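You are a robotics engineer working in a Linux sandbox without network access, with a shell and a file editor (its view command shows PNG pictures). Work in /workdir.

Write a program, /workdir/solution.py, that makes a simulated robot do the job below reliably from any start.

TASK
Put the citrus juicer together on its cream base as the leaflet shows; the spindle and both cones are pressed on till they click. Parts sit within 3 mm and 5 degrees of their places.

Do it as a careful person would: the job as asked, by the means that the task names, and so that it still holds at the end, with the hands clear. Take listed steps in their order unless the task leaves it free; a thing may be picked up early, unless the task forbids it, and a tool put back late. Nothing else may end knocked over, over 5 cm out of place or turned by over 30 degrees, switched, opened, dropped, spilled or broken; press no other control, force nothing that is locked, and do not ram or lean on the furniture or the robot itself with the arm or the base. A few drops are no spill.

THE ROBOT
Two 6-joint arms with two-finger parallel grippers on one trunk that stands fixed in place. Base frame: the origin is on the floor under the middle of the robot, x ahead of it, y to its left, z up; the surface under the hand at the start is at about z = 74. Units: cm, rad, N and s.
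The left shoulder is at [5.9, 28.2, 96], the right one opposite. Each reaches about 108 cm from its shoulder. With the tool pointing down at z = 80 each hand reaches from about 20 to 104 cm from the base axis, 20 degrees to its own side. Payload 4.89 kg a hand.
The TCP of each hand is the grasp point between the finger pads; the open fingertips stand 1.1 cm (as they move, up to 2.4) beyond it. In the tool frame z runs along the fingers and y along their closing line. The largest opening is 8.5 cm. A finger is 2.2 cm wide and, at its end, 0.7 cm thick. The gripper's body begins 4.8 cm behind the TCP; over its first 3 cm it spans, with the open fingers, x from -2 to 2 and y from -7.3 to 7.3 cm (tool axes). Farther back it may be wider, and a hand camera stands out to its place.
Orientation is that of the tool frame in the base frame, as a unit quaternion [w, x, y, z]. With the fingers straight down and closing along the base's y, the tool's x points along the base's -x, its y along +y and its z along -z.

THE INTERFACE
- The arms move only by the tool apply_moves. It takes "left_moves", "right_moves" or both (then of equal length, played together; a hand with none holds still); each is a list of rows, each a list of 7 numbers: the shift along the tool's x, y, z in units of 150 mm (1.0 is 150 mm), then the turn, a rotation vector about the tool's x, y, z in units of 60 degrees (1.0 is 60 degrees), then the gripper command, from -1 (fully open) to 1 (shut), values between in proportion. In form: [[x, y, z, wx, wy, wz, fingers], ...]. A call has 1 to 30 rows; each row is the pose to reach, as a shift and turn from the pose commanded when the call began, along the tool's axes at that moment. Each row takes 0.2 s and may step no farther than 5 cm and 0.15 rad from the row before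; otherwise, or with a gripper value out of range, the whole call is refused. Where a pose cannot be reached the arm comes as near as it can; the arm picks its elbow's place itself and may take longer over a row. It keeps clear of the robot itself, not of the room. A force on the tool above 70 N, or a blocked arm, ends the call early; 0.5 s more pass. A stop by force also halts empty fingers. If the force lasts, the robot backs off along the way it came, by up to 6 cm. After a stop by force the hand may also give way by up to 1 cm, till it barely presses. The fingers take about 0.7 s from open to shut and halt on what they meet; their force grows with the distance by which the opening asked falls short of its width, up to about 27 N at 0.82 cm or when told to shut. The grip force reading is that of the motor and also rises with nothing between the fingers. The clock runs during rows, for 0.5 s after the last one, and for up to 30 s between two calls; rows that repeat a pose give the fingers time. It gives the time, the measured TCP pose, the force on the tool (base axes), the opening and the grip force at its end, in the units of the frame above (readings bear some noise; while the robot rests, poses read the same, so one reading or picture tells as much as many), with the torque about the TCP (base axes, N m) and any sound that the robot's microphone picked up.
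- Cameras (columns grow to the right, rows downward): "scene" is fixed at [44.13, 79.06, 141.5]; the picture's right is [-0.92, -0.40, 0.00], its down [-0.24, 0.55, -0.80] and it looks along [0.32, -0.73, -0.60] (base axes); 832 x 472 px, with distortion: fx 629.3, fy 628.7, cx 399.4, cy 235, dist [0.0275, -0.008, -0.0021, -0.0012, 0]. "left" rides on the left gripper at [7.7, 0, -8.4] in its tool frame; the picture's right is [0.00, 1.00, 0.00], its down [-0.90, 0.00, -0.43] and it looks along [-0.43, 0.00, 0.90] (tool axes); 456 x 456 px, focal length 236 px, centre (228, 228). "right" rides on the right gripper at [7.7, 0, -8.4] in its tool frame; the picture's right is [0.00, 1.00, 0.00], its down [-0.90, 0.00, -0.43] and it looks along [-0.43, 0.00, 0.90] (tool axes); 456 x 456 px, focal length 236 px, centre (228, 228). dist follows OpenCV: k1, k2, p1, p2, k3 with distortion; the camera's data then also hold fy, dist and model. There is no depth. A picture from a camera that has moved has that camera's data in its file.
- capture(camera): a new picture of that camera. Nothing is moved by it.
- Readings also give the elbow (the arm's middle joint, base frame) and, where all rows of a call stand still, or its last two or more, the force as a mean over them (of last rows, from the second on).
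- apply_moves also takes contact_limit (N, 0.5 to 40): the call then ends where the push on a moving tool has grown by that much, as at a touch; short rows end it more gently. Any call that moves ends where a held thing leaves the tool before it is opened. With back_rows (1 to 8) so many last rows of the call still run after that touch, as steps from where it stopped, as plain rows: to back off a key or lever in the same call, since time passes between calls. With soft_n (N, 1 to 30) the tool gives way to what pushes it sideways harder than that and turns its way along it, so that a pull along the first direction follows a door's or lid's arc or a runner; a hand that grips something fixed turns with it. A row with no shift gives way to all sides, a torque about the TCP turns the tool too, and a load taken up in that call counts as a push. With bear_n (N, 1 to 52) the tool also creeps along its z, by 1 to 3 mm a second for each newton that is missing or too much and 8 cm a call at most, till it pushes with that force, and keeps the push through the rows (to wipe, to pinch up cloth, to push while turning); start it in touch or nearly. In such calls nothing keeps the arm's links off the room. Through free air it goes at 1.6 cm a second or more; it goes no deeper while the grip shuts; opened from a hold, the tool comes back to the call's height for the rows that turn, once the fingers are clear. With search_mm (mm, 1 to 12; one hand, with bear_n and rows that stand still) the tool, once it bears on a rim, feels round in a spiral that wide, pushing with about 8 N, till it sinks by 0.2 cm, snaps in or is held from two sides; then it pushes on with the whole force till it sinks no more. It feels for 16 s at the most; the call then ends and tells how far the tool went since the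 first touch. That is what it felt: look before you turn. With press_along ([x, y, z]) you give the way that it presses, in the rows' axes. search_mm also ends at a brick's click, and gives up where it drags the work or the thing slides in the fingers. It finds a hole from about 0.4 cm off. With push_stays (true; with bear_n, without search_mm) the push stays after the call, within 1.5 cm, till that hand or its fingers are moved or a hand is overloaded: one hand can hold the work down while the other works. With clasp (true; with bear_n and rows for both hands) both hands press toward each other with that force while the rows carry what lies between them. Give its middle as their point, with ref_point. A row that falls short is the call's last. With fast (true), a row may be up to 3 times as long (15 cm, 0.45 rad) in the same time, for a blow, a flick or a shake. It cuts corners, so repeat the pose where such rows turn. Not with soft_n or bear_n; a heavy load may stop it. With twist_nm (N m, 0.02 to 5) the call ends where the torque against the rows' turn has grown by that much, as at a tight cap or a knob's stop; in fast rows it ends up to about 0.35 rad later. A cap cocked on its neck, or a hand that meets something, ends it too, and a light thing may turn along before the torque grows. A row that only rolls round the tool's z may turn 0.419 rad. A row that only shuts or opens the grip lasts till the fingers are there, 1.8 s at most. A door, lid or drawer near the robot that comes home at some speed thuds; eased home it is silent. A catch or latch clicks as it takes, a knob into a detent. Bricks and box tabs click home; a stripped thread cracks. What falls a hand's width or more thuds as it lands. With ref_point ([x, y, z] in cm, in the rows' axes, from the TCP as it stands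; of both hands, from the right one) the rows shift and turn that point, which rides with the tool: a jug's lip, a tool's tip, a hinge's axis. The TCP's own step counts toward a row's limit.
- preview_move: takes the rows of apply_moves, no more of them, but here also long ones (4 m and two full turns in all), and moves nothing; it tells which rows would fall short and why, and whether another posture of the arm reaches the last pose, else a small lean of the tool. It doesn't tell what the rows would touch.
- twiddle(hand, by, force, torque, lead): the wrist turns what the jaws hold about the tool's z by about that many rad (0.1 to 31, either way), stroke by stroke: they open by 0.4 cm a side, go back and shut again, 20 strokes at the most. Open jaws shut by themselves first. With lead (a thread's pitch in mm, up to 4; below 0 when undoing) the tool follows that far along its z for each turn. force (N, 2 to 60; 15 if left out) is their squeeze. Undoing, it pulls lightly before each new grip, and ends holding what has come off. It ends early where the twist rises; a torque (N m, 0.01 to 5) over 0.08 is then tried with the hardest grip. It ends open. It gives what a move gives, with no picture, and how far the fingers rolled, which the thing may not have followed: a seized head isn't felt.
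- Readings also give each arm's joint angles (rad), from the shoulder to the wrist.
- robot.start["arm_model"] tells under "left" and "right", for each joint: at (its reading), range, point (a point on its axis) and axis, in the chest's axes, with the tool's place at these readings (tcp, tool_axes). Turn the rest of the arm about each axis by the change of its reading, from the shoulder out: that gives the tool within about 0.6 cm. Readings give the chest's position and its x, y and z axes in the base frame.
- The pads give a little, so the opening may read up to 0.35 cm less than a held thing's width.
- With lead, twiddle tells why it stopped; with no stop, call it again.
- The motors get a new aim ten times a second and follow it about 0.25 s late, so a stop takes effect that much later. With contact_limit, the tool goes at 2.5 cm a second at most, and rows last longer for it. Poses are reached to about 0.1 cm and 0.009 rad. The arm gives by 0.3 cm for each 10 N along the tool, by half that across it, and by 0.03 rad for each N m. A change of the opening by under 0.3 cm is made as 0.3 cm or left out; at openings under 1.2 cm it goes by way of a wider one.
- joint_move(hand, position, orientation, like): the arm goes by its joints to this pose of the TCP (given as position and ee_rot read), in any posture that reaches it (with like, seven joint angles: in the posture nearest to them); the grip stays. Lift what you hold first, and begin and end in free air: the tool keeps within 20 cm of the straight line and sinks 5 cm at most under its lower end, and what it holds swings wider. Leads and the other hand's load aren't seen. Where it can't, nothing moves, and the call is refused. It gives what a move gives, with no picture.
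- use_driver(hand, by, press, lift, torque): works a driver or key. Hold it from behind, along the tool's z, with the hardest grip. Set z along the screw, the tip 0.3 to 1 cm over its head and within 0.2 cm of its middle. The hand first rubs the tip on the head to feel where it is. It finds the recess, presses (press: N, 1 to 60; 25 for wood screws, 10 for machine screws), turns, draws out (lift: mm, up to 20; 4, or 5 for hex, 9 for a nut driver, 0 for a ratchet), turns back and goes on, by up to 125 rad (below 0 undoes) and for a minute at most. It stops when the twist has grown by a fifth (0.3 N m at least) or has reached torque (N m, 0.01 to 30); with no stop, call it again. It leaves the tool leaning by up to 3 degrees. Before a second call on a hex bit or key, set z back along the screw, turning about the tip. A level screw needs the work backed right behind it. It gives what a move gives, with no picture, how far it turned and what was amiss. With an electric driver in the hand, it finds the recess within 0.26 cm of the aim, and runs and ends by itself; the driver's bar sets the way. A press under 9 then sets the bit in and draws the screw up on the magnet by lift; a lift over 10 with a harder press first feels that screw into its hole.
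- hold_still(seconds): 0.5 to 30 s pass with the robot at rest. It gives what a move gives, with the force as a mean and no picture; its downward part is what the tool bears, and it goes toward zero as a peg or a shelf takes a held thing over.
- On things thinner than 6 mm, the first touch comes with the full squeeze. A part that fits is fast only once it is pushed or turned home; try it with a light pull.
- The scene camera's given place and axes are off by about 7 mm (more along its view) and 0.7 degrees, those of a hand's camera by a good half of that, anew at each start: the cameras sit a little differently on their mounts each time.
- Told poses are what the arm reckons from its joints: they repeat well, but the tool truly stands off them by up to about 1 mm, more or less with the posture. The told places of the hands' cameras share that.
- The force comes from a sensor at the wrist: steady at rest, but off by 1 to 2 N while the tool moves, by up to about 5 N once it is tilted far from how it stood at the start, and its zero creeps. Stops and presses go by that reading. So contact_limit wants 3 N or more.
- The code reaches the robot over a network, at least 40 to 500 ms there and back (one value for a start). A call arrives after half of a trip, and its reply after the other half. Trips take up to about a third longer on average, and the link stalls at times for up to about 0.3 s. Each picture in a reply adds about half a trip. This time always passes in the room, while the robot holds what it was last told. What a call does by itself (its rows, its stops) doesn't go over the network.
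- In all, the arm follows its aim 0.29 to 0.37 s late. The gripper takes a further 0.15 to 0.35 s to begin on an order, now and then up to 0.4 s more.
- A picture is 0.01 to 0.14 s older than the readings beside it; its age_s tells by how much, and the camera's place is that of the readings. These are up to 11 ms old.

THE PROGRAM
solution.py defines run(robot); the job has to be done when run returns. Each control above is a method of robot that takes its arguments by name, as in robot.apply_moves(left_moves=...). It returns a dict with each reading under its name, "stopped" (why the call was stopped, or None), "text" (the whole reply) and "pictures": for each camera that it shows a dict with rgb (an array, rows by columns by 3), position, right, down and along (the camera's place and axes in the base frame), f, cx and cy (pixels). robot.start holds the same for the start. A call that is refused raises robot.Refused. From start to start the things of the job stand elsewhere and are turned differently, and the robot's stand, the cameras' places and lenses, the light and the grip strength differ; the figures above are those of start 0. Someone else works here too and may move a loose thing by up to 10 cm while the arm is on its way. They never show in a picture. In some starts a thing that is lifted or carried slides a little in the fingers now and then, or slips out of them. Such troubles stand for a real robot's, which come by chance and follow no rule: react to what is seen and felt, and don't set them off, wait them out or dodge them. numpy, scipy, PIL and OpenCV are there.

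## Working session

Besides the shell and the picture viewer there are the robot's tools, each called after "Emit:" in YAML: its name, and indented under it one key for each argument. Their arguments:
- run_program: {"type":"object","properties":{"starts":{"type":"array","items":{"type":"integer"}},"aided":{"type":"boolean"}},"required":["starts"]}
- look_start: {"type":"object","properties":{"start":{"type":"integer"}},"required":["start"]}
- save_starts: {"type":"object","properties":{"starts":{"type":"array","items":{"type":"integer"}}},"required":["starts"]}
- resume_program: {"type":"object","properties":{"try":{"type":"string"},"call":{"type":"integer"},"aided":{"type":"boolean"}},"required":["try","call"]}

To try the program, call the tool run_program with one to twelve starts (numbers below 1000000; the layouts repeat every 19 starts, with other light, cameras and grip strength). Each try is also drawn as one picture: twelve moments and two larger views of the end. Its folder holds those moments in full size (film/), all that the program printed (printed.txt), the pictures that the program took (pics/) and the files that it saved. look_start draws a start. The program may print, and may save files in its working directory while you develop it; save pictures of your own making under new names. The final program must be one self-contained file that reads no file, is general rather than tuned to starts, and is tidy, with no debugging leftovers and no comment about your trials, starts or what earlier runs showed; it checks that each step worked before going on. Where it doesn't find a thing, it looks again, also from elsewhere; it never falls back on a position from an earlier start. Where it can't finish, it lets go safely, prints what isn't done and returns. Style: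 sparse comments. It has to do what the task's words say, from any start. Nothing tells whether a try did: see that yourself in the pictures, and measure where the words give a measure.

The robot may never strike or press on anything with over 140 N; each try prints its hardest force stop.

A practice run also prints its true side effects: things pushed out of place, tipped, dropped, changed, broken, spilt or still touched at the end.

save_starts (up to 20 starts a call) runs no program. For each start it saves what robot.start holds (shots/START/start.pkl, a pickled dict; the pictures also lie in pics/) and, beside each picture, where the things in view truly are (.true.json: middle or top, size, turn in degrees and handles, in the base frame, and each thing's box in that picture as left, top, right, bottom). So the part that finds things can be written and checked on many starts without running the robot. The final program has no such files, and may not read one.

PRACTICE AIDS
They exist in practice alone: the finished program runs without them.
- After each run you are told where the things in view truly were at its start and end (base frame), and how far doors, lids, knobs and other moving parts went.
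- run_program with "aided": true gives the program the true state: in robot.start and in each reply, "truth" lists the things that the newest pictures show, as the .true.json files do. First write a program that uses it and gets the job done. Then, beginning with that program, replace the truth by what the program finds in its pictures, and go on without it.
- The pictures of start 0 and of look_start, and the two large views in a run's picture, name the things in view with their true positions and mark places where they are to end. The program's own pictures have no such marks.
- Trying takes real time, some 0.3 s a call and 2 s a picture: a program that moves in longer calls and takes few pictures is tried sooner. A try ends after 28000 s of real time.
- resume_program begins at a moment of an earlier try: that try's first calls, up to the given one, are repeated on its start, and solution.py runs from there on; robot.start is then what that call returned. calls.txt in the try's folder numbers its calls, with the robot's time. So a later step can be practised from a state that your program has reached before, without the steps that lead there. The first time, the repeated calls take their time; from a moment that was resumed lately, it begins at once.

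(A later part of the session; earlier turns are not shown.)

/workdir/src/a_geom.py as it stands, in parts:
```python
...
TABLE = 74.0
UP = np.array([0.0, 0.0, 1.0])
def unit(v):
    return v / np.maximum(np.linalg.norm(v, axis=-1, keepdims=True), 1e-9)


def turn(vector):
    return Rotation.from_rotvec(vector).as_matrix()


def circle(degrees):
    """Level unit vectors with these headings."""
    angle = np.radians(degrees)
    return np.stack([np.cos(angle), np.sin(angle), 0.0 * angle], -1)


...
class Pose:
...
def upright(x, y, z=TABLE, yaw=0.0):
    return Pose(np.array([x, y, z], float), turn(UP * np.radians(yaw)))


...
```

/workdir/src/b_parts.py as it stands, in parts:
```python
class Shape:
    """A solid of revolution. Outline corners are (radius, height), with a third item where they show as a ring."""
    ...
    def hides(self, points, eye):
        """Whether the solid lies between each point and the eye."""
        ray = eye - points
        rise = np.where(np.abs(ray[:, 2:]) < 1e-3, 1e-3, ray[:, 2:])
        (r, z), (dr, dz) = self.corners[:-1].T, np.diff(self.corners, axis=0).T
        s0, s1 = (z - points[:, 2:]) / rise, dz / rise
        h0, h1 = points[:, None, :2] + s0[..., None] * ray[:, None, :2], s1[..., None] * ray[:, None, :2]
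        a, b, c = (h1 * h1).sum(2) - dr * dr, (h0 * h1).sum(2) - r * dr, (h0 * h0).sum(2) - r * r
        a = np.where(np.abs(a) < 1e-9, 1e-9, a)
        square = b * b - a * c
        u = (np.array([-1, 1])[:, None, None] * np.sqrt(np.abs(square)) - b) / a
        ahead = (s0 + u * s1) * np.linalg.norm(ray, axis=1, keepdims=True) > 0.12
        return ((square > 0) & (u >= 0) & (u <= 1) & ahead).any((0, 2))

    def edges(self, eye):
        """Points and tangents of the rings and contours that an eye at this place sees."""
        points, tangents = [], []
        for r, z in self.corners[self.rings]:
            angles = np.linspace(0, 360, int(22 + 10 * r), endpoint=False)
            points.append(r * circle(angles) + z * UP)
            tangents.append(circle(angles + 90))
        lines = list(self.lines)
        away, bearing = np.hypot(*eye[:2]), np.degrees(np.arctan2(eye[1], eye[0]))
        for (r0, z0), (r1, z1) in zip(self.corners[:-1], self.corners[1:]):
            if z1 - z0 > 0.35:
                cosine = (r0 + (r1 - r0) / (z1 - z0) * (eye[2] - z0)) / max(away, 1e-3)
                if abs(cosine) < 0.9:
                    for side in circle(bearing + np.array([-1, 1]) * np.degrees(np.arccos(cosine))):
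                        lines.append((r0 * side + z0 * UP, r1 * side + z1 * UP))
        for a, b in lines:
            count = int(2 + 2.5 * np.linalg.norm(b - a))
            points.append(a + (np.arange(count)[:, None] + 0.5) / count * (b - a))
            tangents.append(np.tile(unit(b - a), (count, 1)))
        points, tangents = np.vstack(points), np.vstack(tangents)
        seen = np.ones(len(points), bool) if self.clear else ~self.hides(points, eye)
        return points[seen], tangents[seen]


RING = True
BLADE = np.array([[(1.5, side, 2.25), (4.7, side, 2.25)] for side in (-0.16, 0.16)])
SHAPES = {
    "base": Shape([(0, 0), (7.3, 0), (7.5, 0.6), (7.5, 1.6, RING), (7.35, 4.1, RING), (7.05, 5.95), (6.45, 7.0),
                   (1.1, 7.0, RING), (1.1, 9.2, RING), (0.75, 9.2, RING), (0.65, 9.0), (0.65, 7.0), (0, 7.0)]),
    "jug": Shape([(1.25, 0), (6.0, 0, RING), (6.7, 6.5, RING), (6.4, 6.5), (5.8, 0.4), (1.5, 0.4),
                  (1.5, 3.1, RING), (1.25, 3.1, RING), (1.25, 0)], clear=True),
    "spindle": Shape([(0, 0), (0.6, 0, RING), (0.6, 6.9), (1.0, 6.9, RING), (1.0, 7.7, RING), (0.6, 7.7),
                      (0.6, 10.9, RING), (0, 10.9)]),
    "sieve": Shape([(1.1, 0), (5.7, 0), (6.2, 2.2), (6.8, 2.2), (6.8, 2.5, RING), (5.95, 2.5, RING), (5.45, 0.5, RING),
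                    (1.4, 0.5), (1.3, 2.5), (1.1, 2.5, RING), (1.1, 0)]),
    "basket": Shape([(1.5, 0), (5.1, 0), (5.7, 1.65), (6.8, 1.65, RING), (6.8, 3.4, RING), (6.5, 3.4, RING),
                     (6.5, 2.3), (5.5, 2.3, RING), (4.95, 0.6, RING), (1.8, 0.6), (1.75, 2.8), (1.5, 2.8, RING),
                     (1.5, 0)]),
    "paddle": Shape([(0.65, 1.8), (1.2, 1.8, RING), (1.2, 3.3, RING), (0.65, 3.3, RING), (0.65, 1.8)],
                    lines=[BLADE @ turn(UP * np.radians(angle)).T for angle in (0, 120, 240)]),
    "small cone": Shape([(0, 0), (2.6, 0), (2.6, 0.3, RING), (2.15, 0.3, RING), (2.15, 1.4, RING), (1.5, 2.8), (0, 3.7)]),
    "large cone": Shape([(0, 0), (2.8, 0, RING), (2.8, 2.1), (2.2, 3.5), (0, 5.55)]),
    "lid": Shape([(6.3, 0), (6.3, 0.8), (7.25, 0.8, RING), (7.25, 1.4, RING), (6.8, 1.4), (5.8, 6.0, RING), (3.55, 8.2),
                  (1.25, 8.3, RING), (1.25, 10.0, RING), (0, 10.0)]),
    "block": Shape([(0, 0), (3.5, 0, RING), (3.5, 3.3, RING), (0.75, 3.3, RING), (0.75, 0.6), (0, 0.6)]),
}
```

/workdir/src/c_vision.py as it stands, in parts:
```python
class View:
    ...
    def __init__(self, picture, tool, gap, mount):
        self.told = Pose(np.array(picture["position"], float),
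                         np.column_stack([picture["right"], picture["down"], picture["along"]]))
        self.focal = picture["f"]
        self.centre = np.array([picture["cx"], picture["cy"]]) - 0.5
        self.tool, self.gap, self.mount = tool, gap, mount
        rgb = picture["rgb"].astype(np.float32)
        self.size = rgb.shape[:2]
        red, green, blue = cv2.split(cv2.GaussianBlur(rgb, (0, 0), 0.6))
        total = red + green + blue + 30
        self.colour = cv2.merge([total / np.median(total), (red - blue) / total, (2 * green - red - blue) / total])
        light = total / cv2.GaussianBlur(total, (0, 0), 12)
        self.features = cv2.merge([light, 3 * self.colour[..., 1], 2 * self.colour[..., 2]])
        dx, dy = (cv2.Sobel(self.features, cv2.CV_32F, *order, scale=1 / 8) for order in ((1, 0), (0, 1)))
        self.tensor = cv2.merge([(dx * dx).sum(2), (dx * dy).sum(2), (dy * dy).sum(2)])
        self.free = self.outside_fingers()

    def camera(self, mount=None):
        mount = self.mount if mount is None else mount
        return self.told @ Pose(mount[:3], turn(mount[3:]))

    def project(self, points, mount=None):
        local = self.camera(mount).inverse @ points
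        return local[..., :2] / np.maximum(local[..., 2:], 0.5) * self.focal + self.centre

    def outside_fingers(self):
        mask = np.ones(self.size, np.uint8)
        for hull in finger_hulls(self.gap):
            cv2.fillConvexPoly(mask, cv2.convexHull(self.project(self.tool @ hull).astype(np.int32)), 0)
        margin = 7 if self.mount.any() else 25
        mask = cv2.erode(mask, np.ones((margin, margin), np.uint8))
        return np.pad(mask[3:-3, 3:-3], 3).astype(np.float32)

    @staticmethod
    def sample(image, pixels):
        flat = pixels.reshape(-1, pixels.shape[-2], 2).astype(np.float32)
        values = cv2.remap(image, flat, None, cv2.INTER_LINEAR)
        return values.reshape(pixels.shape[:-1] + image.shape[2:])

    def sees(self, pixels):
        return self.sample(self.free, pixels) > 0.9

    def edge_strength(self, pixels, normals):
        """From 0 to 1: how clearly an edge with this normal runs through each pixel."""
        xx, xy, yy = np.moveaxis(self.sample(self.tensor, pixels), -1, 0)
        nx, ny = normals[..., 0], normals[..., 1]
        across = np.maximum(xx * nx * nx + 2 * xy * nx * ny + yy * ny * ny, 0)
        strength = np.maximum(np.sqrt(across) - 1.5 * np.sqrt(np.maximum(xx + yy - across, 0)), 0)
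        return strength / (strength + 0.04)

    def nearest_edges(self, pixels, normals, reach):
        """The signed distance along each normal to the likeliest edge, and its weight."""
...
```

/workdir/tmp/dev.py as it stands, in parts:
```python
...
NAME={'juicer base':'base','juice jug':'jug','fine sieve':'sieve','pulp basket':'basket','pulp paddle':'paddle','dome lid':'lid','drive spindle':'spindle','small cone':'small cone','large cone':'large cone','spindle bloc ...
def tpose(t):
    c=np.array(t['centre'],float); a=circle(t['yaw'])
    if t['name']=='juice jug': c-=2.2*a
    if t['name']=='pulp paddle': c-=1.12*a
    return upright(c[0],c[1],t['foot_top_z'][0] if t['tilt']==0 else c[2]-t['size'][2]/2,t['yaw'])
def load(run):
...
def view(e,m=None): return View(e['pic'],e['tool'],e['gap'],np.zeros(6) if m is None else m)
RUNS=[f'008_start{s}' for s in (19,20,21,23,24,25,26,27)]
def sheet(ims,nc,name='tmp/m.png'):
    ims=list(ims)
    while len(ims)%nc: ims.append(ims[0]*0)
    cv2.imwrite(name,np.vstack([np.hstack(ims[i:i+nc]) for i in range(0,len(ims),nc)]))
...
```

View /workdir/tmp/m.png

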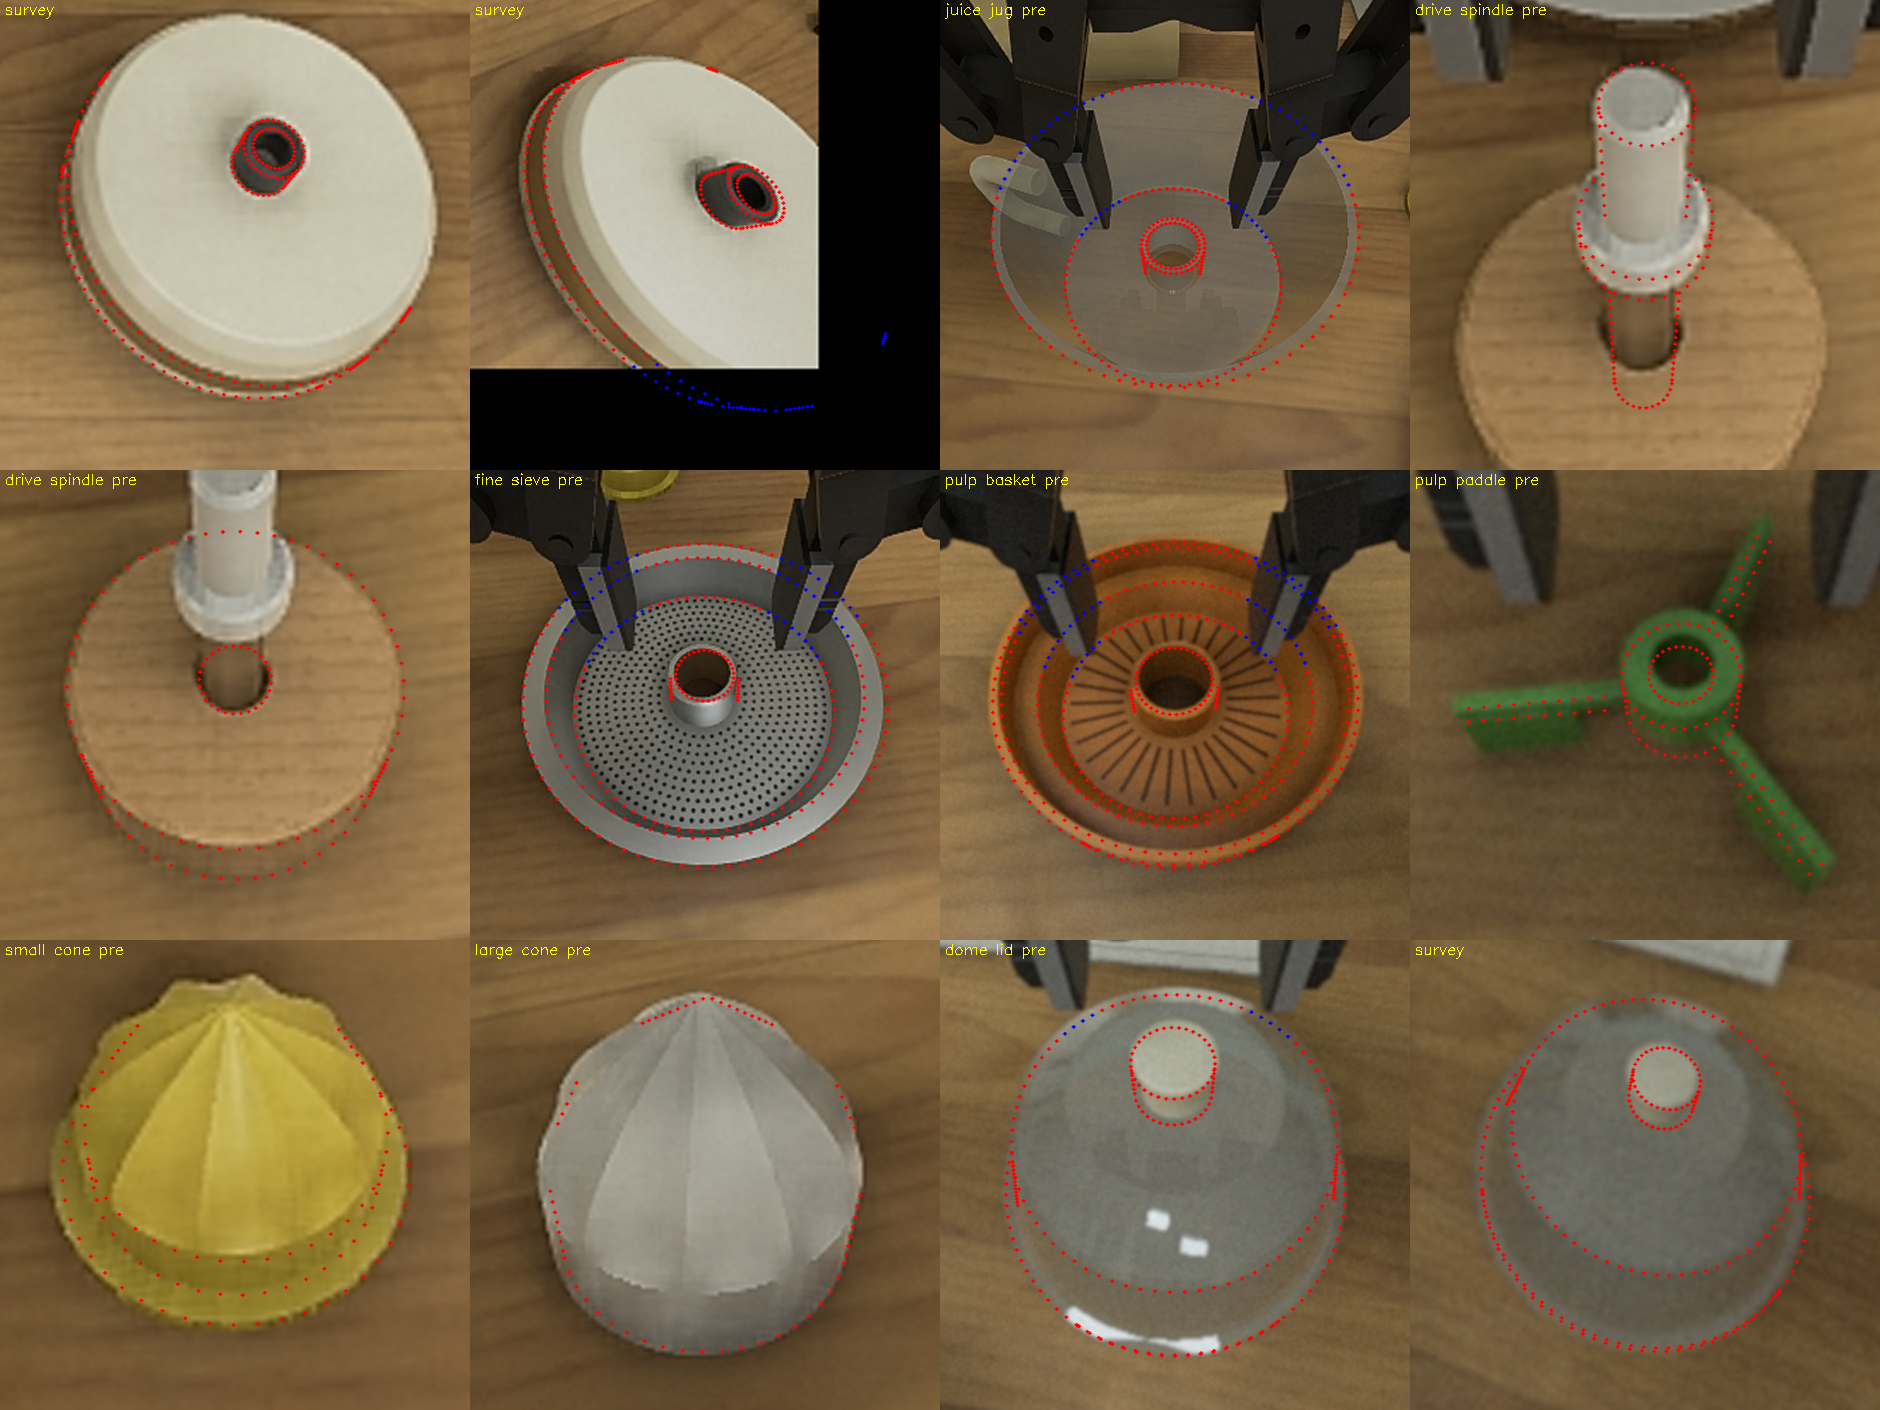

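```bash
cd /workdir; python3 - <<'E'
s=open('src/b_parts.py').read()
a=s.index('    def edges(self, eye):'); b=s.index('RING = True')
s=s[:a]+'''    def edges(self, eye):
        """Points and tangents of the rings and contours that an eye at this place sees."""
        points, tangents = [], []
        faces = np.diff(self.corners, axis=0)
        for i, (r, z) in enumerate(self.corners[1:-1], 1):
            angles = np.linspace(0, 360, int(22 + 10 * r), endpoint=False)
            if i not in self.rings:
                out = circle(angles) @ eye - r
                below, above = (dz * out - dr * (eye[2] - z) > 0 for dr, dz in faces[i - 1:i + 1])
                angles = angles[(below != above) & (r > 0.8 * self.corners[self.corners[:, 1] >= z, 0].max())]
            points.append(r * circle(angles) + z * UP)
            tangents.append(circle(angles + 90))
        lines = list(self.lines)
        away, bearing = np.hypot(*eye[:2]), np.degrees(np.arctan2(eye[1], eye[0]))
        for (r, z), (dr, dz) in zip(self.corners, faces):
            cosine = (r + dr / dz * (eye[2] - z)) / max(away, 1e-3) if dz > 0.35 else 1
            if abs(cosine) < 0.9:
                for side in circle(bearing + np.array([-1, 1]) * np.degrees(np.arccos(cosine))):
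                    lines.append((r * side + z * UP, (r + dr) * side + (z + dz) * UP))
        for a, b in lines:
            count = int(2 + 2.5 * np.linalg.norm(b - a))
            points.append(a + (np.arange(count)[:, None] + 0.5) / count * (b - a))
            tangents.append(np.tile(unit(b - a), (count, 1)))
        points, tangents = np.vstack(points), np.vstack(tangents)
        seen = np.ones(len(points), bool) if self.clear else ~self.hides(points, eye)
        return points[seen], tangents[seen]


'''+s[b:]
s=s.replace('''"spindle": Shape([(0, 0), (0.6, 0, RING), (0.6, 6.9), (1.0, 6.9, RING), (1.0, 7.7, RING), (0.6, 7.7),
                      (0.6, 10.9, RING), (0, 10.9)]),''','''"spindle": Shape([(0, 0), (0.6, 0.05), (0.6, 6.9), (1.0, 6.9), (1.0, 7.6, RING), (0.6, 7.8),
                      (0.6, 10.8, RING), (0, 10.9)]),''')
s=s.replace("(2.15, 1.4, RING), (1.5, 2.8), (0, 3.7)","(2.15, 1.4, RING), (1.95, 2.2), (1.3, 3.1), (0, 3.7)")
s=s.replace("(2.8, 2.1), (2.2, 3.5), (0, 5.55)","(2.8, 2.1), (2.45, 3.3), (1.4, 4.7), (0, 5.55)")
open('src/b_parts.py','w').write(s)
E
cat > src/d_fit.py <<'E'


def outline(view, shape, pose, cover=()):
    """The shape's visible edge points, with their pixels and normals in the view."""
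    eye = view.camera().p
    points, tangents = shape.edges(pose.inverse @ eye)
    for other, place in cover:
        seen = ~other.hides(place.inverse @ pose @ points, place.inverse @ eye)
        points, tangents = points[seen], tangents[seen]
    pixels = view.project(pose @ points)
    normals = unit(view.project(pose @ (points + 0.02 * tangents)) - pixels)[:, ::-1] * [1, -1]
    return points, pixels, normals


def matches(view, shape, pose, reach, cover=()):
    """Model points, the image edges found for them, the edges' normals and their weights."""
    points, pixels, normals = outline(view, shape, pose, cover)
    if not len(points):
        return points, pixels, normals, np.zeros(0)
    distance, weight = view.nearest_edges(pixels, normals, reach)
    return points, pixels + distance[:, None] * normals, normals, weight * view.sees(pixels)


def shifted(pose, frame, change):
    return frame @ Pose(change[:3], turn(change[3:])) @ frame.inverse @ pose


def search(view, shape, pose, frame, span, cover=()):
    """The pose with the clearest edges, within `span` (cm and rad along the frame's axes) of the given one."""
    points, _, normals = outline(view, shape, pose, cover)
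    if len(points) < 10:
        return pose
    every = 1 + len(points) // 160
    local, normals = frame.inverse @ pose @ points[::every], normals[::every]
    step = 1.4 * np.linalg.norm(view.camera().p - frame.p) / view.focal
    steps = np.repeat([step, step / np.linalg.norm(local, axis=1).max()], 3)
    counts = np.ceil(np.asarray(span) / steps)
    while np.prod(2 * counts + 1) > 14000:
        counts = np.ceil(counts * 0.9 - 0.1)
    axes = [np.linspace(-s, s, int(2 * n + 1)) for s, n in zip(span, counts)]
    changes = np.stack(np.meshgrid(*axes), -1).reshape(-1, 6)
    pixels = view.project(frame @ (local @ turn(changes[:, 3:]).transpose(0, 2, 1) + changes[:, None, :3]))
    seen = view.sees(pixels)
    scores = (view.edge_strength(pixels, normals) * seen).sum(1) / (seen.sum(1) + 0.1 * len(local))
    return shifted(pose, frame, changes[scores.argmax()])


def refine(view, shape, pose, frame, spread, cover=(), guess=None):
    """Fits the pose to the edges; `spread` is how far it may be expected to stray from the guess."""
    free = np.flatnonzero(spread)
    guess = pose if guess is None else guess
    offset = frame.inverse @ pose @ guess.inverse @ frame
    change = np.r_[offset.p, Rotation.from_matrix(offset.R).as_rotvec()]

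    def misfit(values):
        change[free] = values
        errors = ((view.project(shifted(guess, frame, change) @ points) - found) * normals).sum(1)
        return np.r_[errors * weight, values / np.asarray(spread)[free]]

    for reach in (2.5, 2.0, 1.5, 1.5):
        points, found, normals, weight = matches(view, shape, pose, reach, cover)
        change[free] = least_squares(misfit, change[free], loss="soft_l1", f_scale=0.5, xtol=1e-3).x
        pose = shifted(guess, frame, change)
    return pose


def support(view, shape, pose, cover=()):
    """The mean edge strength along the visible outline, and the share of it that is in view."""
    _, pixels, normals = outline(view, shape, pose, cover)
    seen = view.sees(pixels) if len(pixels) else np.zeros(1, bool)
    if seen.sum() < 10:
        return 0.0, 0.0
    return view.edge_strength(pixels, normals)[seen].mean(), seen.mean()
E
cat > tmp/prof2.py <<'E'
exec(open('/workdir/tmp/dev.py').read())
M=pickle.load(open('tmp/mounts.pkl','rb'))
D={}
for run in RUNS:
  for e in load(run):
    if not any(k in e['tag'] for k in('cal','high','pre','survey','grasp')): continue
    v=None
    for nm,sh in SHAPES.items():
        t=e['T'].get(nm)
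        if t is None or t['foot_top_z'][0]>74.7 or t['tilt']: continue
        if nm=='base' and not any(k in e['tag'] for k in('cal','survey','jug')): continue
        if nm in('block','spindle') and not any(k in e['tag'] for k in('cal','survey','jug','spindle')): continue
        if 'grasp' in e['tag'] and NAME[e['tag'][:-6]]!=nm: continue
        P=tpose(t)
        if np.linalg.norm(e['pic']['position']-P.p)>(46 if nm=='base' else 32): continue
        v=v or view(e,M[run,e['cam']])
        cover=[(SHAPES['block'],P+[0,0,-0.6])] if nm=='spindle' else [(SHAPES['spindle'],P+[0,0,0.6])] if nm=='block' else []
        if support(v,sh,P,cover)[1]<0.55: continue
        D.setdefault(nm,[]).append([v,P,cover,e])
for nm,L in D.items():
    sh=SHAPES[nm]; c0=sh.corners.copy()
    L=L[::1+len(L)//45]
    for it in range(4):
        A=[];B=[];vid=[]
        for item in L:
            v,P,cover,e=item
            Q=refine(v,sh,P,P,[.03,.03,0,0,0,0.02*(nm=='paddle')],cover); 
            X,found,n,w=matches(v,sh,Q,2.0 if it<2 else 1.5,cover)
            r=np.hypot(X[:,0],X[:,1]); rad=unit(X*[1,1,0]); u=v.project(Q@X)
            jr=((v.project(Q@(X+0.01*rad))-u)*n).sum(1)/0.01; jz=((v.project(Q@(X+0.01*UP))-u)*n).sum(1)/0.01
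            rz=np.c_[r,X[:,2]]; a=sh.corners[:-1]; d=np.diff(sh.corners,axis=0)
            t=np.clip(((rz[:,None]-a)*d).sum(2)/(d*d).sum(1),0,1); dist=np.linalg.norm(a+t[...,None]*d-rz[:,None],axis=2); k=dist.argmin(1); t=t[np.arange(len(k)),k]
            w=w*(dist.min(1)<0.01)
            J=np.zeros((len(k),len(sh.corners),2)); i=np.arange(len(k))
            J[i,k]+=np.c_[jr,jz]*(1-t)[:,None]; J[i,k+1]+=np.c_[jr,jz]*t[:,None]
            res=((found-u)*n).sum(1); w=w/np.sqrt(1+(res/0.6)**2)
            A.append(J.reshape(len(k),-1)*w[:,None]); B.append(res*w)
        A=np.vstack(A);B=np.concatenate(B); lam=30
        x=np.linalg.solve(A.T@A+lam**2*np.eye(A.shape[1]),A.T@B-lam**2*(sh.corners-c0).ravel())
        sh.corners=sh.corners+x.reshape(-1,2)
    cnt=(np.abs(A).reshape(len(A),-1,2).sum(2)>0.5).sum(0)
    print(nm,len(L),'rms %.2f'%B.std(),' '.join(f"({r:.2f},{z:.2f}{',R' if i in sh.rings else ''})"+('' if cnt[i]>30 else '?') for i,(r,z) in enumerate(sh.corners)))
E
time python3 tmp/prof2.py
```

```text
base 40 rms 0.33 (-0.00,0.00)? (7.23,0.03) (7.47,0.62) (7.40,1.62,R) (7.27,3.99,R) (6.99,5.92) (6.38,6.92) (1.16,6.93,R) (1.08,9.08,R) (0.79,9.22,R) (0.65,9.00)? (0.65,7.00)? (0.00,7.00)?
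jug 32 rms 0.26 (1.25,-0.00)? (6.02,-0.07,R) (6.69,6.51,R) (6.38,6.48) (5.79,0.38) (1.51,0.40) (1.52,3.05,R) (1.22,3.06,R) (1.25,0.00)?
sieve 29 rms 0.26 (1.10,0.00)? (5.70,0.00)? (6.20,2.20)? (6.77,2.20) (6.80,2.46,R) (5.98,2.44,R) (5.46,0.54,R) (1.32,0.50) (1.30,2.51) (1.05,2.56,R) (1.10,0.00)?
block 31 rms 0.28 (0.00,-0.00)? (3.45,-0.04,R) (3.47,3.21,R) (0.75,3.33,R) (0.75,0.60)? (0.00,0.60)?
spindle 19 rms 0.33 (0.00,0.00)? (0.62,0.05) (0.58,6.90) (0.96,6.87) (1.01,7.69,R) (0.61,7.80) (0.60,10.77,R) (0.00,10.90)?
basket 30 rms 0.34 (1.50,0.00)? (5.10,0.00)? (5.70,1.65)? (6.77,1.65,R) (6.80,3.39,R) (6.47,3.43,R) (6.50,2.30)? (5.51,2.28,R) (4.92,0.64,R) (1.78,0.60) (1.72,2.80) (1.47,2.82,R) (1.50,0.00)?
paddle 27 rms 0.27 (0.65,1.80)? (1.15,1.75,R) (1.21,3.20,R) (0.62,3.25,R) (0.65,1.80)?
small cone 27 rms 0.27 (0.00,-0.00)? (2.59,-0.00) (2.66,0.30,R) (2.15,0.30,R) (2.19,1.48,R) (1.95,2.17) (1.26,3.06) (-0.00,3.70)?
large cone 37 rms 0.33 (0.00,-0.00)? (2.83,0.05,R) (2.85,2.11) (2.42,3.30) (1.35,4.66) (0.01,5.57)
lid 24 rms 0.28 (6.30,0.00)? (6.30,0.80)? (7.22,0.81,R) (7.24,1.41,R) (6.80,1.40) (5.79,5.99,R) (3.57,8.23) (1.18,8.26,R) (1.24,9.95,R) (0.00,10.00)?
real	0m20.326s
user	0m17.980s
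sys	0m2.455s
```

```bash
cd /workdir; python3 - <<'E'
s=open('src/b_parts.py').read()
s=s[:s.index('SHAPES = {')]+'''SHAPES = {
    "base": Shape([(0, 0), (7.25, 0), (7.47, 0.6), (7.4, 1.6, RING), (7.27, 4.0, RING), (7.0, 5.95), (6.4, 6.97),
                   (1.13, 7.0, RING), (1.1, 9.15, RING), (0.79, 9.2, RING), (0.65, 9.0), (0.65, 7.0), (0, 7.0)]),
    "jug": Shape([(1.22, 0), (6.0, 0, RING), (6.7, 6.5, RING), (6.4, 6.5), (5.8, 0.4), (1.52, 0.4),
                  (1.52, 3.05, RING), (1.22, 3.05, RING), (1.22, 0)], clear=True),
    "spindle": Shape([(0, 0), (0.6, 0.05), (0.6, 6.9), (0.98, 6.9), (1.0, 7.7, RING), (0.6, 7.8),
                      (0.6, 10.8, RING), (0, 10.9)]),
    "sieve": Shape([(1.1, 0), (5.7, 0), (6.2, 2.2), (6.8, 2.2), (6.8, 2.48, RING), (5.98, 2.48, RING),
                    (5.46, 0.54, RING), (1.35, 0.5), (1.3, 2.5), (1.05, 2.55, RING), (1.1, 0)]),
    "basket": Shape([(1.5, 0), (5.1, 0), (5.7, 1.65), (6.8, 1.65), (6.8, 3.4, RING), (6.47, 3.42, RING), (6.5, 2.3),
                     (5.5, 2.3, RING), (4.92, 0.64, RING), (1.78, 0.6), (1.72, 2.8), (1.47, 2.82, RING), (1.5, 0)]),
    "paddle": Shape([(0.65, 1.8), (1.18, 1.8), (1.2, 3.25, RING), (0.63, 3.25, RING), (0.65, 1.8)],
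                    lines=[BLADE @ turn(UP * np.radians(angle)).T for angle in (0, 120, 240)]),
    "small cone": Shape([(0, 0), (2.6, 0), (2.64, 0.3, RING), (2.15, 0.3), (2.19, 1.48, RING), (1.95, 2.17),
                         (1.26, 3.06), (0, 3.7)]),
    "large cone": Shape([(0, 0), (2.82, 0), (2.85, 2.1), (2.42, 3.3), (1.35, 4.66), (0, 5.55)]),
    "lid": Shape([(6.3, 0), (6.3, 0.8), (7.23, 0.8), (7.24, 1.4, RING), (6.8, 1.4), (5.8, 6.0, RING), (3.57, 8.23),
                  (1.2, 8.3, RING), (1.24, 9.97, RING), (0, 10.0)]),
    "block": Shape([(0, 0), (3.47, 0), (3.47, 3.25, RING), (0.75, 3.33, RING), (0.75, 0.6), (0, 0.6)]),
}
'''
open('src/b_parts.py','w').write(s)
E
cat > tmp/col.py <<'E'
exec(open('/workdir/tmp/dev.py').read())
M=pickle.load(open('tmp/mounts.pkl','rb'))
PR={'base':[(3,7),(5.5,7)],'jug':[(3.2,3),(5,5)],'sieve':[(3.5,0.5),(6.4,2.5)],'basket':[(3.5,.6),(6,2.3)],'lid':[(3,8),(5,6)],'spindle':[(0.2,10.5),(0.7,7.7)],'small cone':[(0.8,3),(1.7,1.8)],'large cone':[(1,4.5),(2.2,2.5)],'paddle':[(0.92,3.25)],'block':[(2.5,3.3)]}
S={};W=[]
for run in RUNS:
  for e in load(run):
    if not any(k in e['tag'] for k in('survey','high')): continue
    v=view(e,M[run,e['cam']])
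    g=np.mgrid[50:100:1.,-45:45:1.].reshape(2,-1).T; u=v.project(np.c_[g,0*g[:,0]+74]); wood=np.median(v.sample(v.colour,u)[v.sees(u)],0); W.append(wood)
    for nm,pr in PR.items():
        t=e['T'].get(nm)
        if t is None or t['foot_top_z'][0]>74.7 or t['tilt'] or (nm=='base' and e['tag']!='survey'): continue
        X=np.vstack([r*circle(np.arange(0,360,30))+z*UP for r,z in pr]); u=v.project(tpose(t)@X); ok=v.sees(u)
        if ok.mean()<0.9: continue
        c=np.median(v.sample(v.colour,u)[ok],0); S.setdefault(nm,[]).append([np.log(c[0]/wood[0]),c[1]-wood[1],c[2]-wood[2]])
np.set_printoptions(precision=2,suppress=True)
print('wood',np.percentile(W,[2,50,98],axis=0).T.round(2).tolist())
for nm,a in S.items(): print(nm,len(a),*np.percentile(a,[3,50,97],axis=0).T)
ims=[cv2.resize(cv2.imread(f'shots/{s}/pics/000_scene.png'),(468,266)) for s in range(12,19)]
sheet(ims,4)
E
python3 tmp/col.py
```

```text
wood [[0.98, 1.04, 1.13], [0.19, 0.23, 0.29], [-0.02, 0.01, 0.03]]
base 31 [0.39 0.53 0.66] [-0.2  -0.17 -0.15] [0.   0.01 0.02]
jug 37 [-0.08 -0.02  0.03] [-0.13 -0.11 -0.1 ] [-0.    0.    0.01]
sieve 37 [0.04 0.16 0.31] [-0.2  -0.18 -0.17] [-0.01  0.    0.01]
spindle 26 [0.34 0.49 0.6 ] [-0.21 -0.19 -0.16] [-0.01 -0.    0.01]
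large cone 59 [0.19 0.52 0.59] [-0.2  -0.19 -0.13] [-0.02 -0.    0.01]
block 28 [0.05 0.15 0.26] [-0.05 -0.03 -0.01] [-0.01 -0.    0.02]
basket 32 [-0.39 -0.2   0.1 ] [-0.01  0.12  0.14] [-0.07 -0.06 -0.05]
lid 37 [0.03 0.08 0.14] [-0.16 -0.15 -0.14] [-0.    0.01  0.01]
paddle 28 [-0.44 -0.19 -0.06] [-0.14 -0.13 -0.09] [0.25 0.32 0.35]
small cone 44 [-0.    0.19  0.29] [0.02 0.06 0.08] [0.13 0.15 0.16]
```

View /workdir/tmp/m.png

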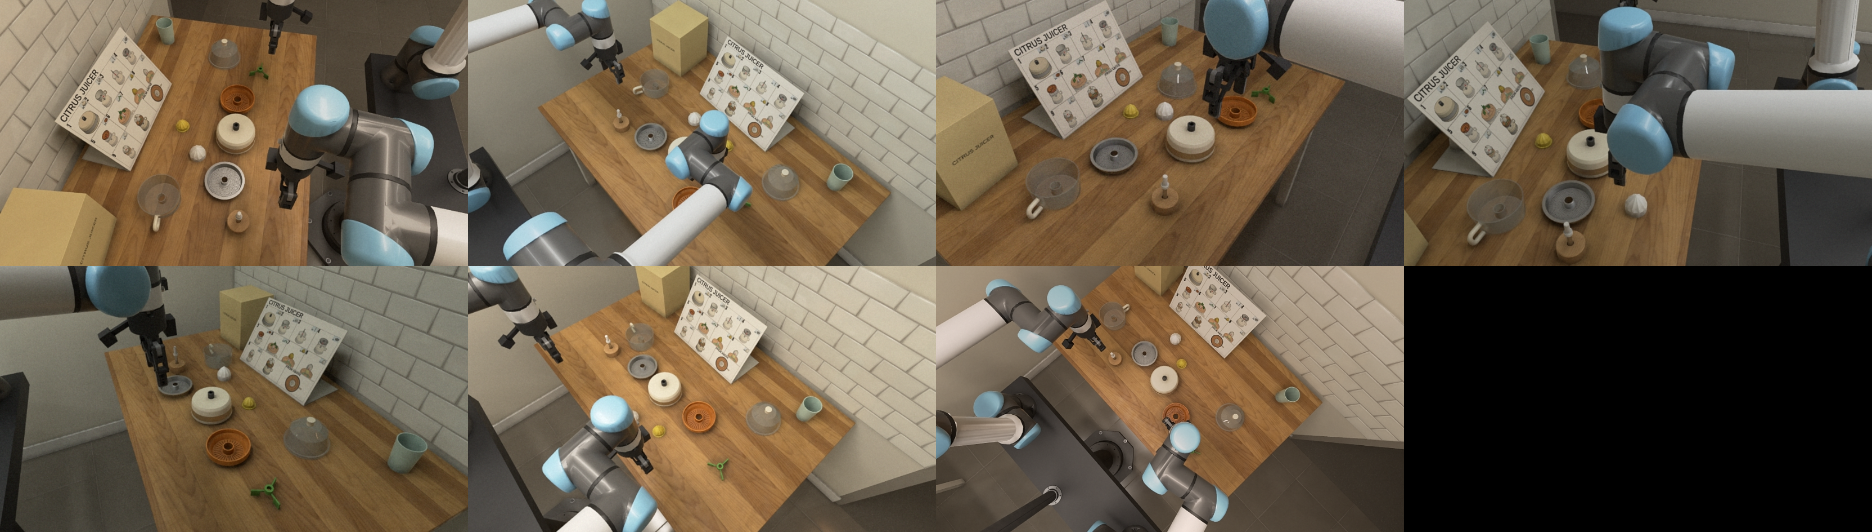

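```bash
cd /workdir
cat >> src/b_parts.py <<'E'


@dataclass(frozen=True)
class Part:
    colour: tuple  # brightness, warmth and greenness, each against the counter's wood
    probes: tuple  # rings (radius, height) where that colour shows from above
    seat: float = 0.0  # height of the foot above the counter, once assembled
    tips: float = 0.0  # height of the fingertips above the foot, when gripped
    width: float = 0.0  # width at the grip
    clicks: bool = False


PARTS = {
    "base": Part((0.53, -0.17, 0.01), ((3, 7), (5.5, 7))),
    "jug": Part((-0.02, -0.11, 0.0), ((3.2, 3), (5, 5)), 7.0, 0.8, 3.1),
    "spindle": Part((0.49, -0.19, 0.0), ((0.2, 10.5), (0.7, 7.7)), 7.0, 8.05, 1.2, True),
    "sieve": Part((0.16, -0.18, 0.0), ((3.5, 0.5), (6.4, 2.5)), 11.5, 0.8, 2.75),
    "basket": Part((-0.15, 0.11, -0.06), ((3.5, 0.6), (6, 2.3)), 12.3, 0.85, 3.5),
    "paddle": Part((-0.2, -0.12, 0.3), ((0.92, 3.25),), 13.0, 2.35, 2.35),
    "small cone": Part((0.17, 0.06, 0.15), ((0.8, 3), (1.7, 1.8)), 16.3, 0.45, 4.3, True),
    "large cone": Part((0.48, -0.18, 0.0), ((1, 4.5), (2.2, 2.5)), 16.6, 0.35, 5.7, True),
    "lid": Part((0.08, -0.15, 0.01), ((3, 8), (5, 6)), 14.9, 8.5, 2.5),
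}
ORDER = list(PARTS)[1:]
E
python3 - <<'E'
s=open('src/b_parts.py').read()
s=s.replace('''RING = True
''','''class Group:
    """Shapes on one axis, each raised by its own height."""

    def __init__(self, members):
        self.members = [(shape, height * UP) for shape, height in members]

    def hides(self, points, eye):
        return np.any([shape.hides(points - lift, eye - lift) for shape, lift in self.members], 0)

    def edges(self, eye):
        points, tangents = [], []
        for shape, lift in self.members:
            own, along = shape.edges(eye - lift)
            points.append(own + lift)
            tangents.append(along)
        points, tangents = np.vstack(points), np.vstack(tangents)
        seen = ~self.hides(points, eye)
        return points[seen], tangents[seen]


RING = True
''')
s=s.replace('''        ray = eye - points
''','''        if self.clear:
            return np.zeros(len(points), bool)
        ray = eye - points
''').replace("seen = np.ones(len(points), bool) if self.clear else ~self.hides(points, eye)","seen = ~self.hides(points, eye)")
s=s.replace("(1.2, 8.3, RING), (1.24, 9.97, RING), (0, 10.0)]),","(1.2, 8.3, RING), (1.24, 9.97, RING), (0, 10.0)]),")
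open('src/b_parts.py','w').write(s)
s=open('src/c_vision.py').read()
s=s.replace('''        self.colour = cv2.merge([total / np.median(total), (red - blue) / total, (2 * green - red - blue) / total])
''','''        self.colour = cv2.merge([np.log(total), (red - blue) / total, (2 * green - red - blue) / total])
''')
s=s.replace('''        self.free = self.outside_fingers()
''','''        self.free = self.outside_fingers()
        self.colour -= self.wood_colour()
''')
s=s.replace('''    @staticmethod
    def sample''','''    def wood_colour(self):
        colours = self.colour[self.free > 0][::7]
        colours = colours[(colours[:, 1] > 0.14) & (colours[:, 1] < 0.32) & (np.abs(colours[:, 2]) < 0.05)]
        return np.median(colours, 0) if len(colours) else 0

    def likeness(self, colour, tolerance=(0.3, 0.05, 0.05)):
        difference = (self.colour - np.float32(colour)) / np.float32(tolerance)
        return np.exp(-0.5 * (difference ** 2).sum(2)) * self.free

    @staticmethod
    def sample''')
open('src/c_vision.py','w').write(s)
E
cat >> src/d_fit.py <<'E'


GRID = np.stack(np.meshgrid(np.arange(38, 118, 0.5), np.arange(-70, 70, 0.5), [TABLE], indexing="ij"), -1)[:, :, 0]


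def candidates(view, name, count=5):
    """Places on the counter where the part's colour shows in a patch of about its size."""
    part, like = PARTS[name], view.likeness(PARTS[name].colour)
    inside = np.vstack([r * circle(np.arange(0, 360, 45)) + z * UP for r, z in part.probes])
    r, z = part.probes[-1]
    around = (1.3 * r + 2.2) * circle(np.arange(0, 360, 45)) + z * UP
    fill, spill = (sum(view.sample(like, view.project(GRID + point)) for point in points) / len(points)
                   for points in (inside, around))
    score = fill - 0.7 * spill
    peaks = np.argwhere((score == cv2.dilate(score, np.ones((7, 7), np.uint8))) & (score > 0.15))
    return [GRID[i, j] for i, j in sorted(peaks, key=lambda peak: -score[tuple(peak)])[:count]]


def colour_match(view, name, pose):
    part = PARTS[name]
    pixels = view.project(pose @ np.vstack([r * circle(np.arange(0, 360, 20)) + z * UP for r, z in part.probes]))
    seen = view.sees(pixels)
    return view.sample(view.likeness(part.colour), pixels)[seen].mean() if seen.sum() > 3 else 0.0
E
cat > tmp/det.py <<'E'
exec(open('/workdir/tmp/dev.py').read())
import time
M=pickle.load(open('tmp/mounts.pkl','rb'))
R={}
t0=time.time();nv=0
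for run in RUNS:
  for e in load(run):
    if e['tag']!='survey': continue
    v=view(e,M[run,e['cam']] if len(sys.argv)>1 else None); nv+=1
    for nm in PARTS:
        sh=SHAPES[nm] if nm!='spindle' else Group([(SHAPES['block'],0),(SHAPES['spindle'],0.6)])
        T=tpose(e['T'][nm]); T.p[2]=74
        vis=support(v,sh,T)[1]; got=False
        for c in candidates(v,nm):
            P=upright(*c); sp=1.5 if SHAPES[nm].radius>5 else 1.0
            P=search(v,sh,P,P,[sp,sp,0,0,0,np.pi/3*(nm=='paddle')])
            P=refine(v,sh,P,P,[1,1,0.3,0,0,0.3*(nm=='paddle')])
            s,share=support(v,sh,P); cm=colour_match(v,nm,P+[0,0,0.6*(nm=='spindle')])
            if share<0.6: continue
            ok=np.linalg.norm((P.p-T.p)[:2])<1.5; got|=ok
            R.setdefault(nm,{True:[],False:[],'miss':0})[ok].append((s,cm,s*cm,np.linalg.norm((P.p-T.p)[:2])))
        if vis>0.8 and not got: R.setdefault(nm,{True:[],False:[],'miss':0})['miss']+=1
print((time.time()-t0)/nv,'s/view')
np.set_printoptions(precision=2,suppress=True)
for nm,r in R.items():
    a=np.array(r[True]); b=np.array(r[False] or [[0,0,0,0]])
    print(nm,len(a),'miss',r['miss'],'true edge',np.percentile(a[:,0],[0,10,50]),'col',np.percentile(a[:,1],[0,10,50]),'err',a[:,3].max().round(2),'| false',len(b),'max edge',b[:,0].max().round(2),'top',b[np.argsort(-b[:,2])[:2],:2].tolist().__repr__()[:0],*b[np.argsort(-b[:,2])[:3],:2])
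E
time python3 tmp/det.py
```

```text
1.7067800760269165 s/view
base 38 miss 0 true edge [0.66 0.7  0.74] col [0.73 0.78 0.85] err 0.63 | false 183 max edge 0.53 top  [0.3 0.9] [0.53 0.47] [0.33 0.75]
jug 40 miss 0 true edge [0.14 0.33 0.43] col [0.75 0.86 0.9 ] err 1.44 | false 195 max edge 0.45 top  [0.28 0.79] [0.24 0.89] [0.27 0.78]
spindle 14 miss 4 true edge [0.57 0.58 0.61] col [0.77 0.82 0.86] err 0.54 | false 218 max edge 0.33 top  [0.33 0.72] [0.23 0.97] [0.23 0.87]
sieve 36 miss 0 true edge [0.2  0.69 0.73] col [0.38 0.63 0.88] err 1.5 | false 190 max edge 0.39 top  [0.34 0.73] [0.33 0.77] [0.3  0.81]
basket 41 miss 0 true edge [0.24 0.41 0.66] col [0.11 0.33 0.58] err 1.46 | false 118 max edge 0.35 top  [0.35 0.45] [0.34 0.37] [0.29 0.4 ]
large cone 44 miss 0 true edge [0.75 0.79 0.81] col [0.79 0.81 0.88] err 1.14 | false 186 max edge 0.46 top  [0.46 0.94] [0.41 0.95] [0.4  0.95]
lid 28 miss 5 true edge [0.18 0.51 0.61] col [0.8  0.82 0.87] err 1.19 | false 206 max edge 0.57 top  [0.36 0.89] [0.48 0.59] [0.45 0.61]
paddle 19 miss 0 true edge [0.4  0.44 0.54] col [0.46 0.62 0.76] err 0.8 | false 15 max edge 0.31 top  [0.28 0.4 ] [0.27 0.34] [0.3  0.29]
small cone 33 miss 0 true edge [0.55 0.57 0.6 ] col [0.51 0.61 0.8 ] err 1.49 | false 11 max edge 0.39 top  [0.39 0.41] [0.17 0.78] [0.34 0.3 ]
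real	1m23.999s
user	1m11.560s
sys	0m0.966s
```

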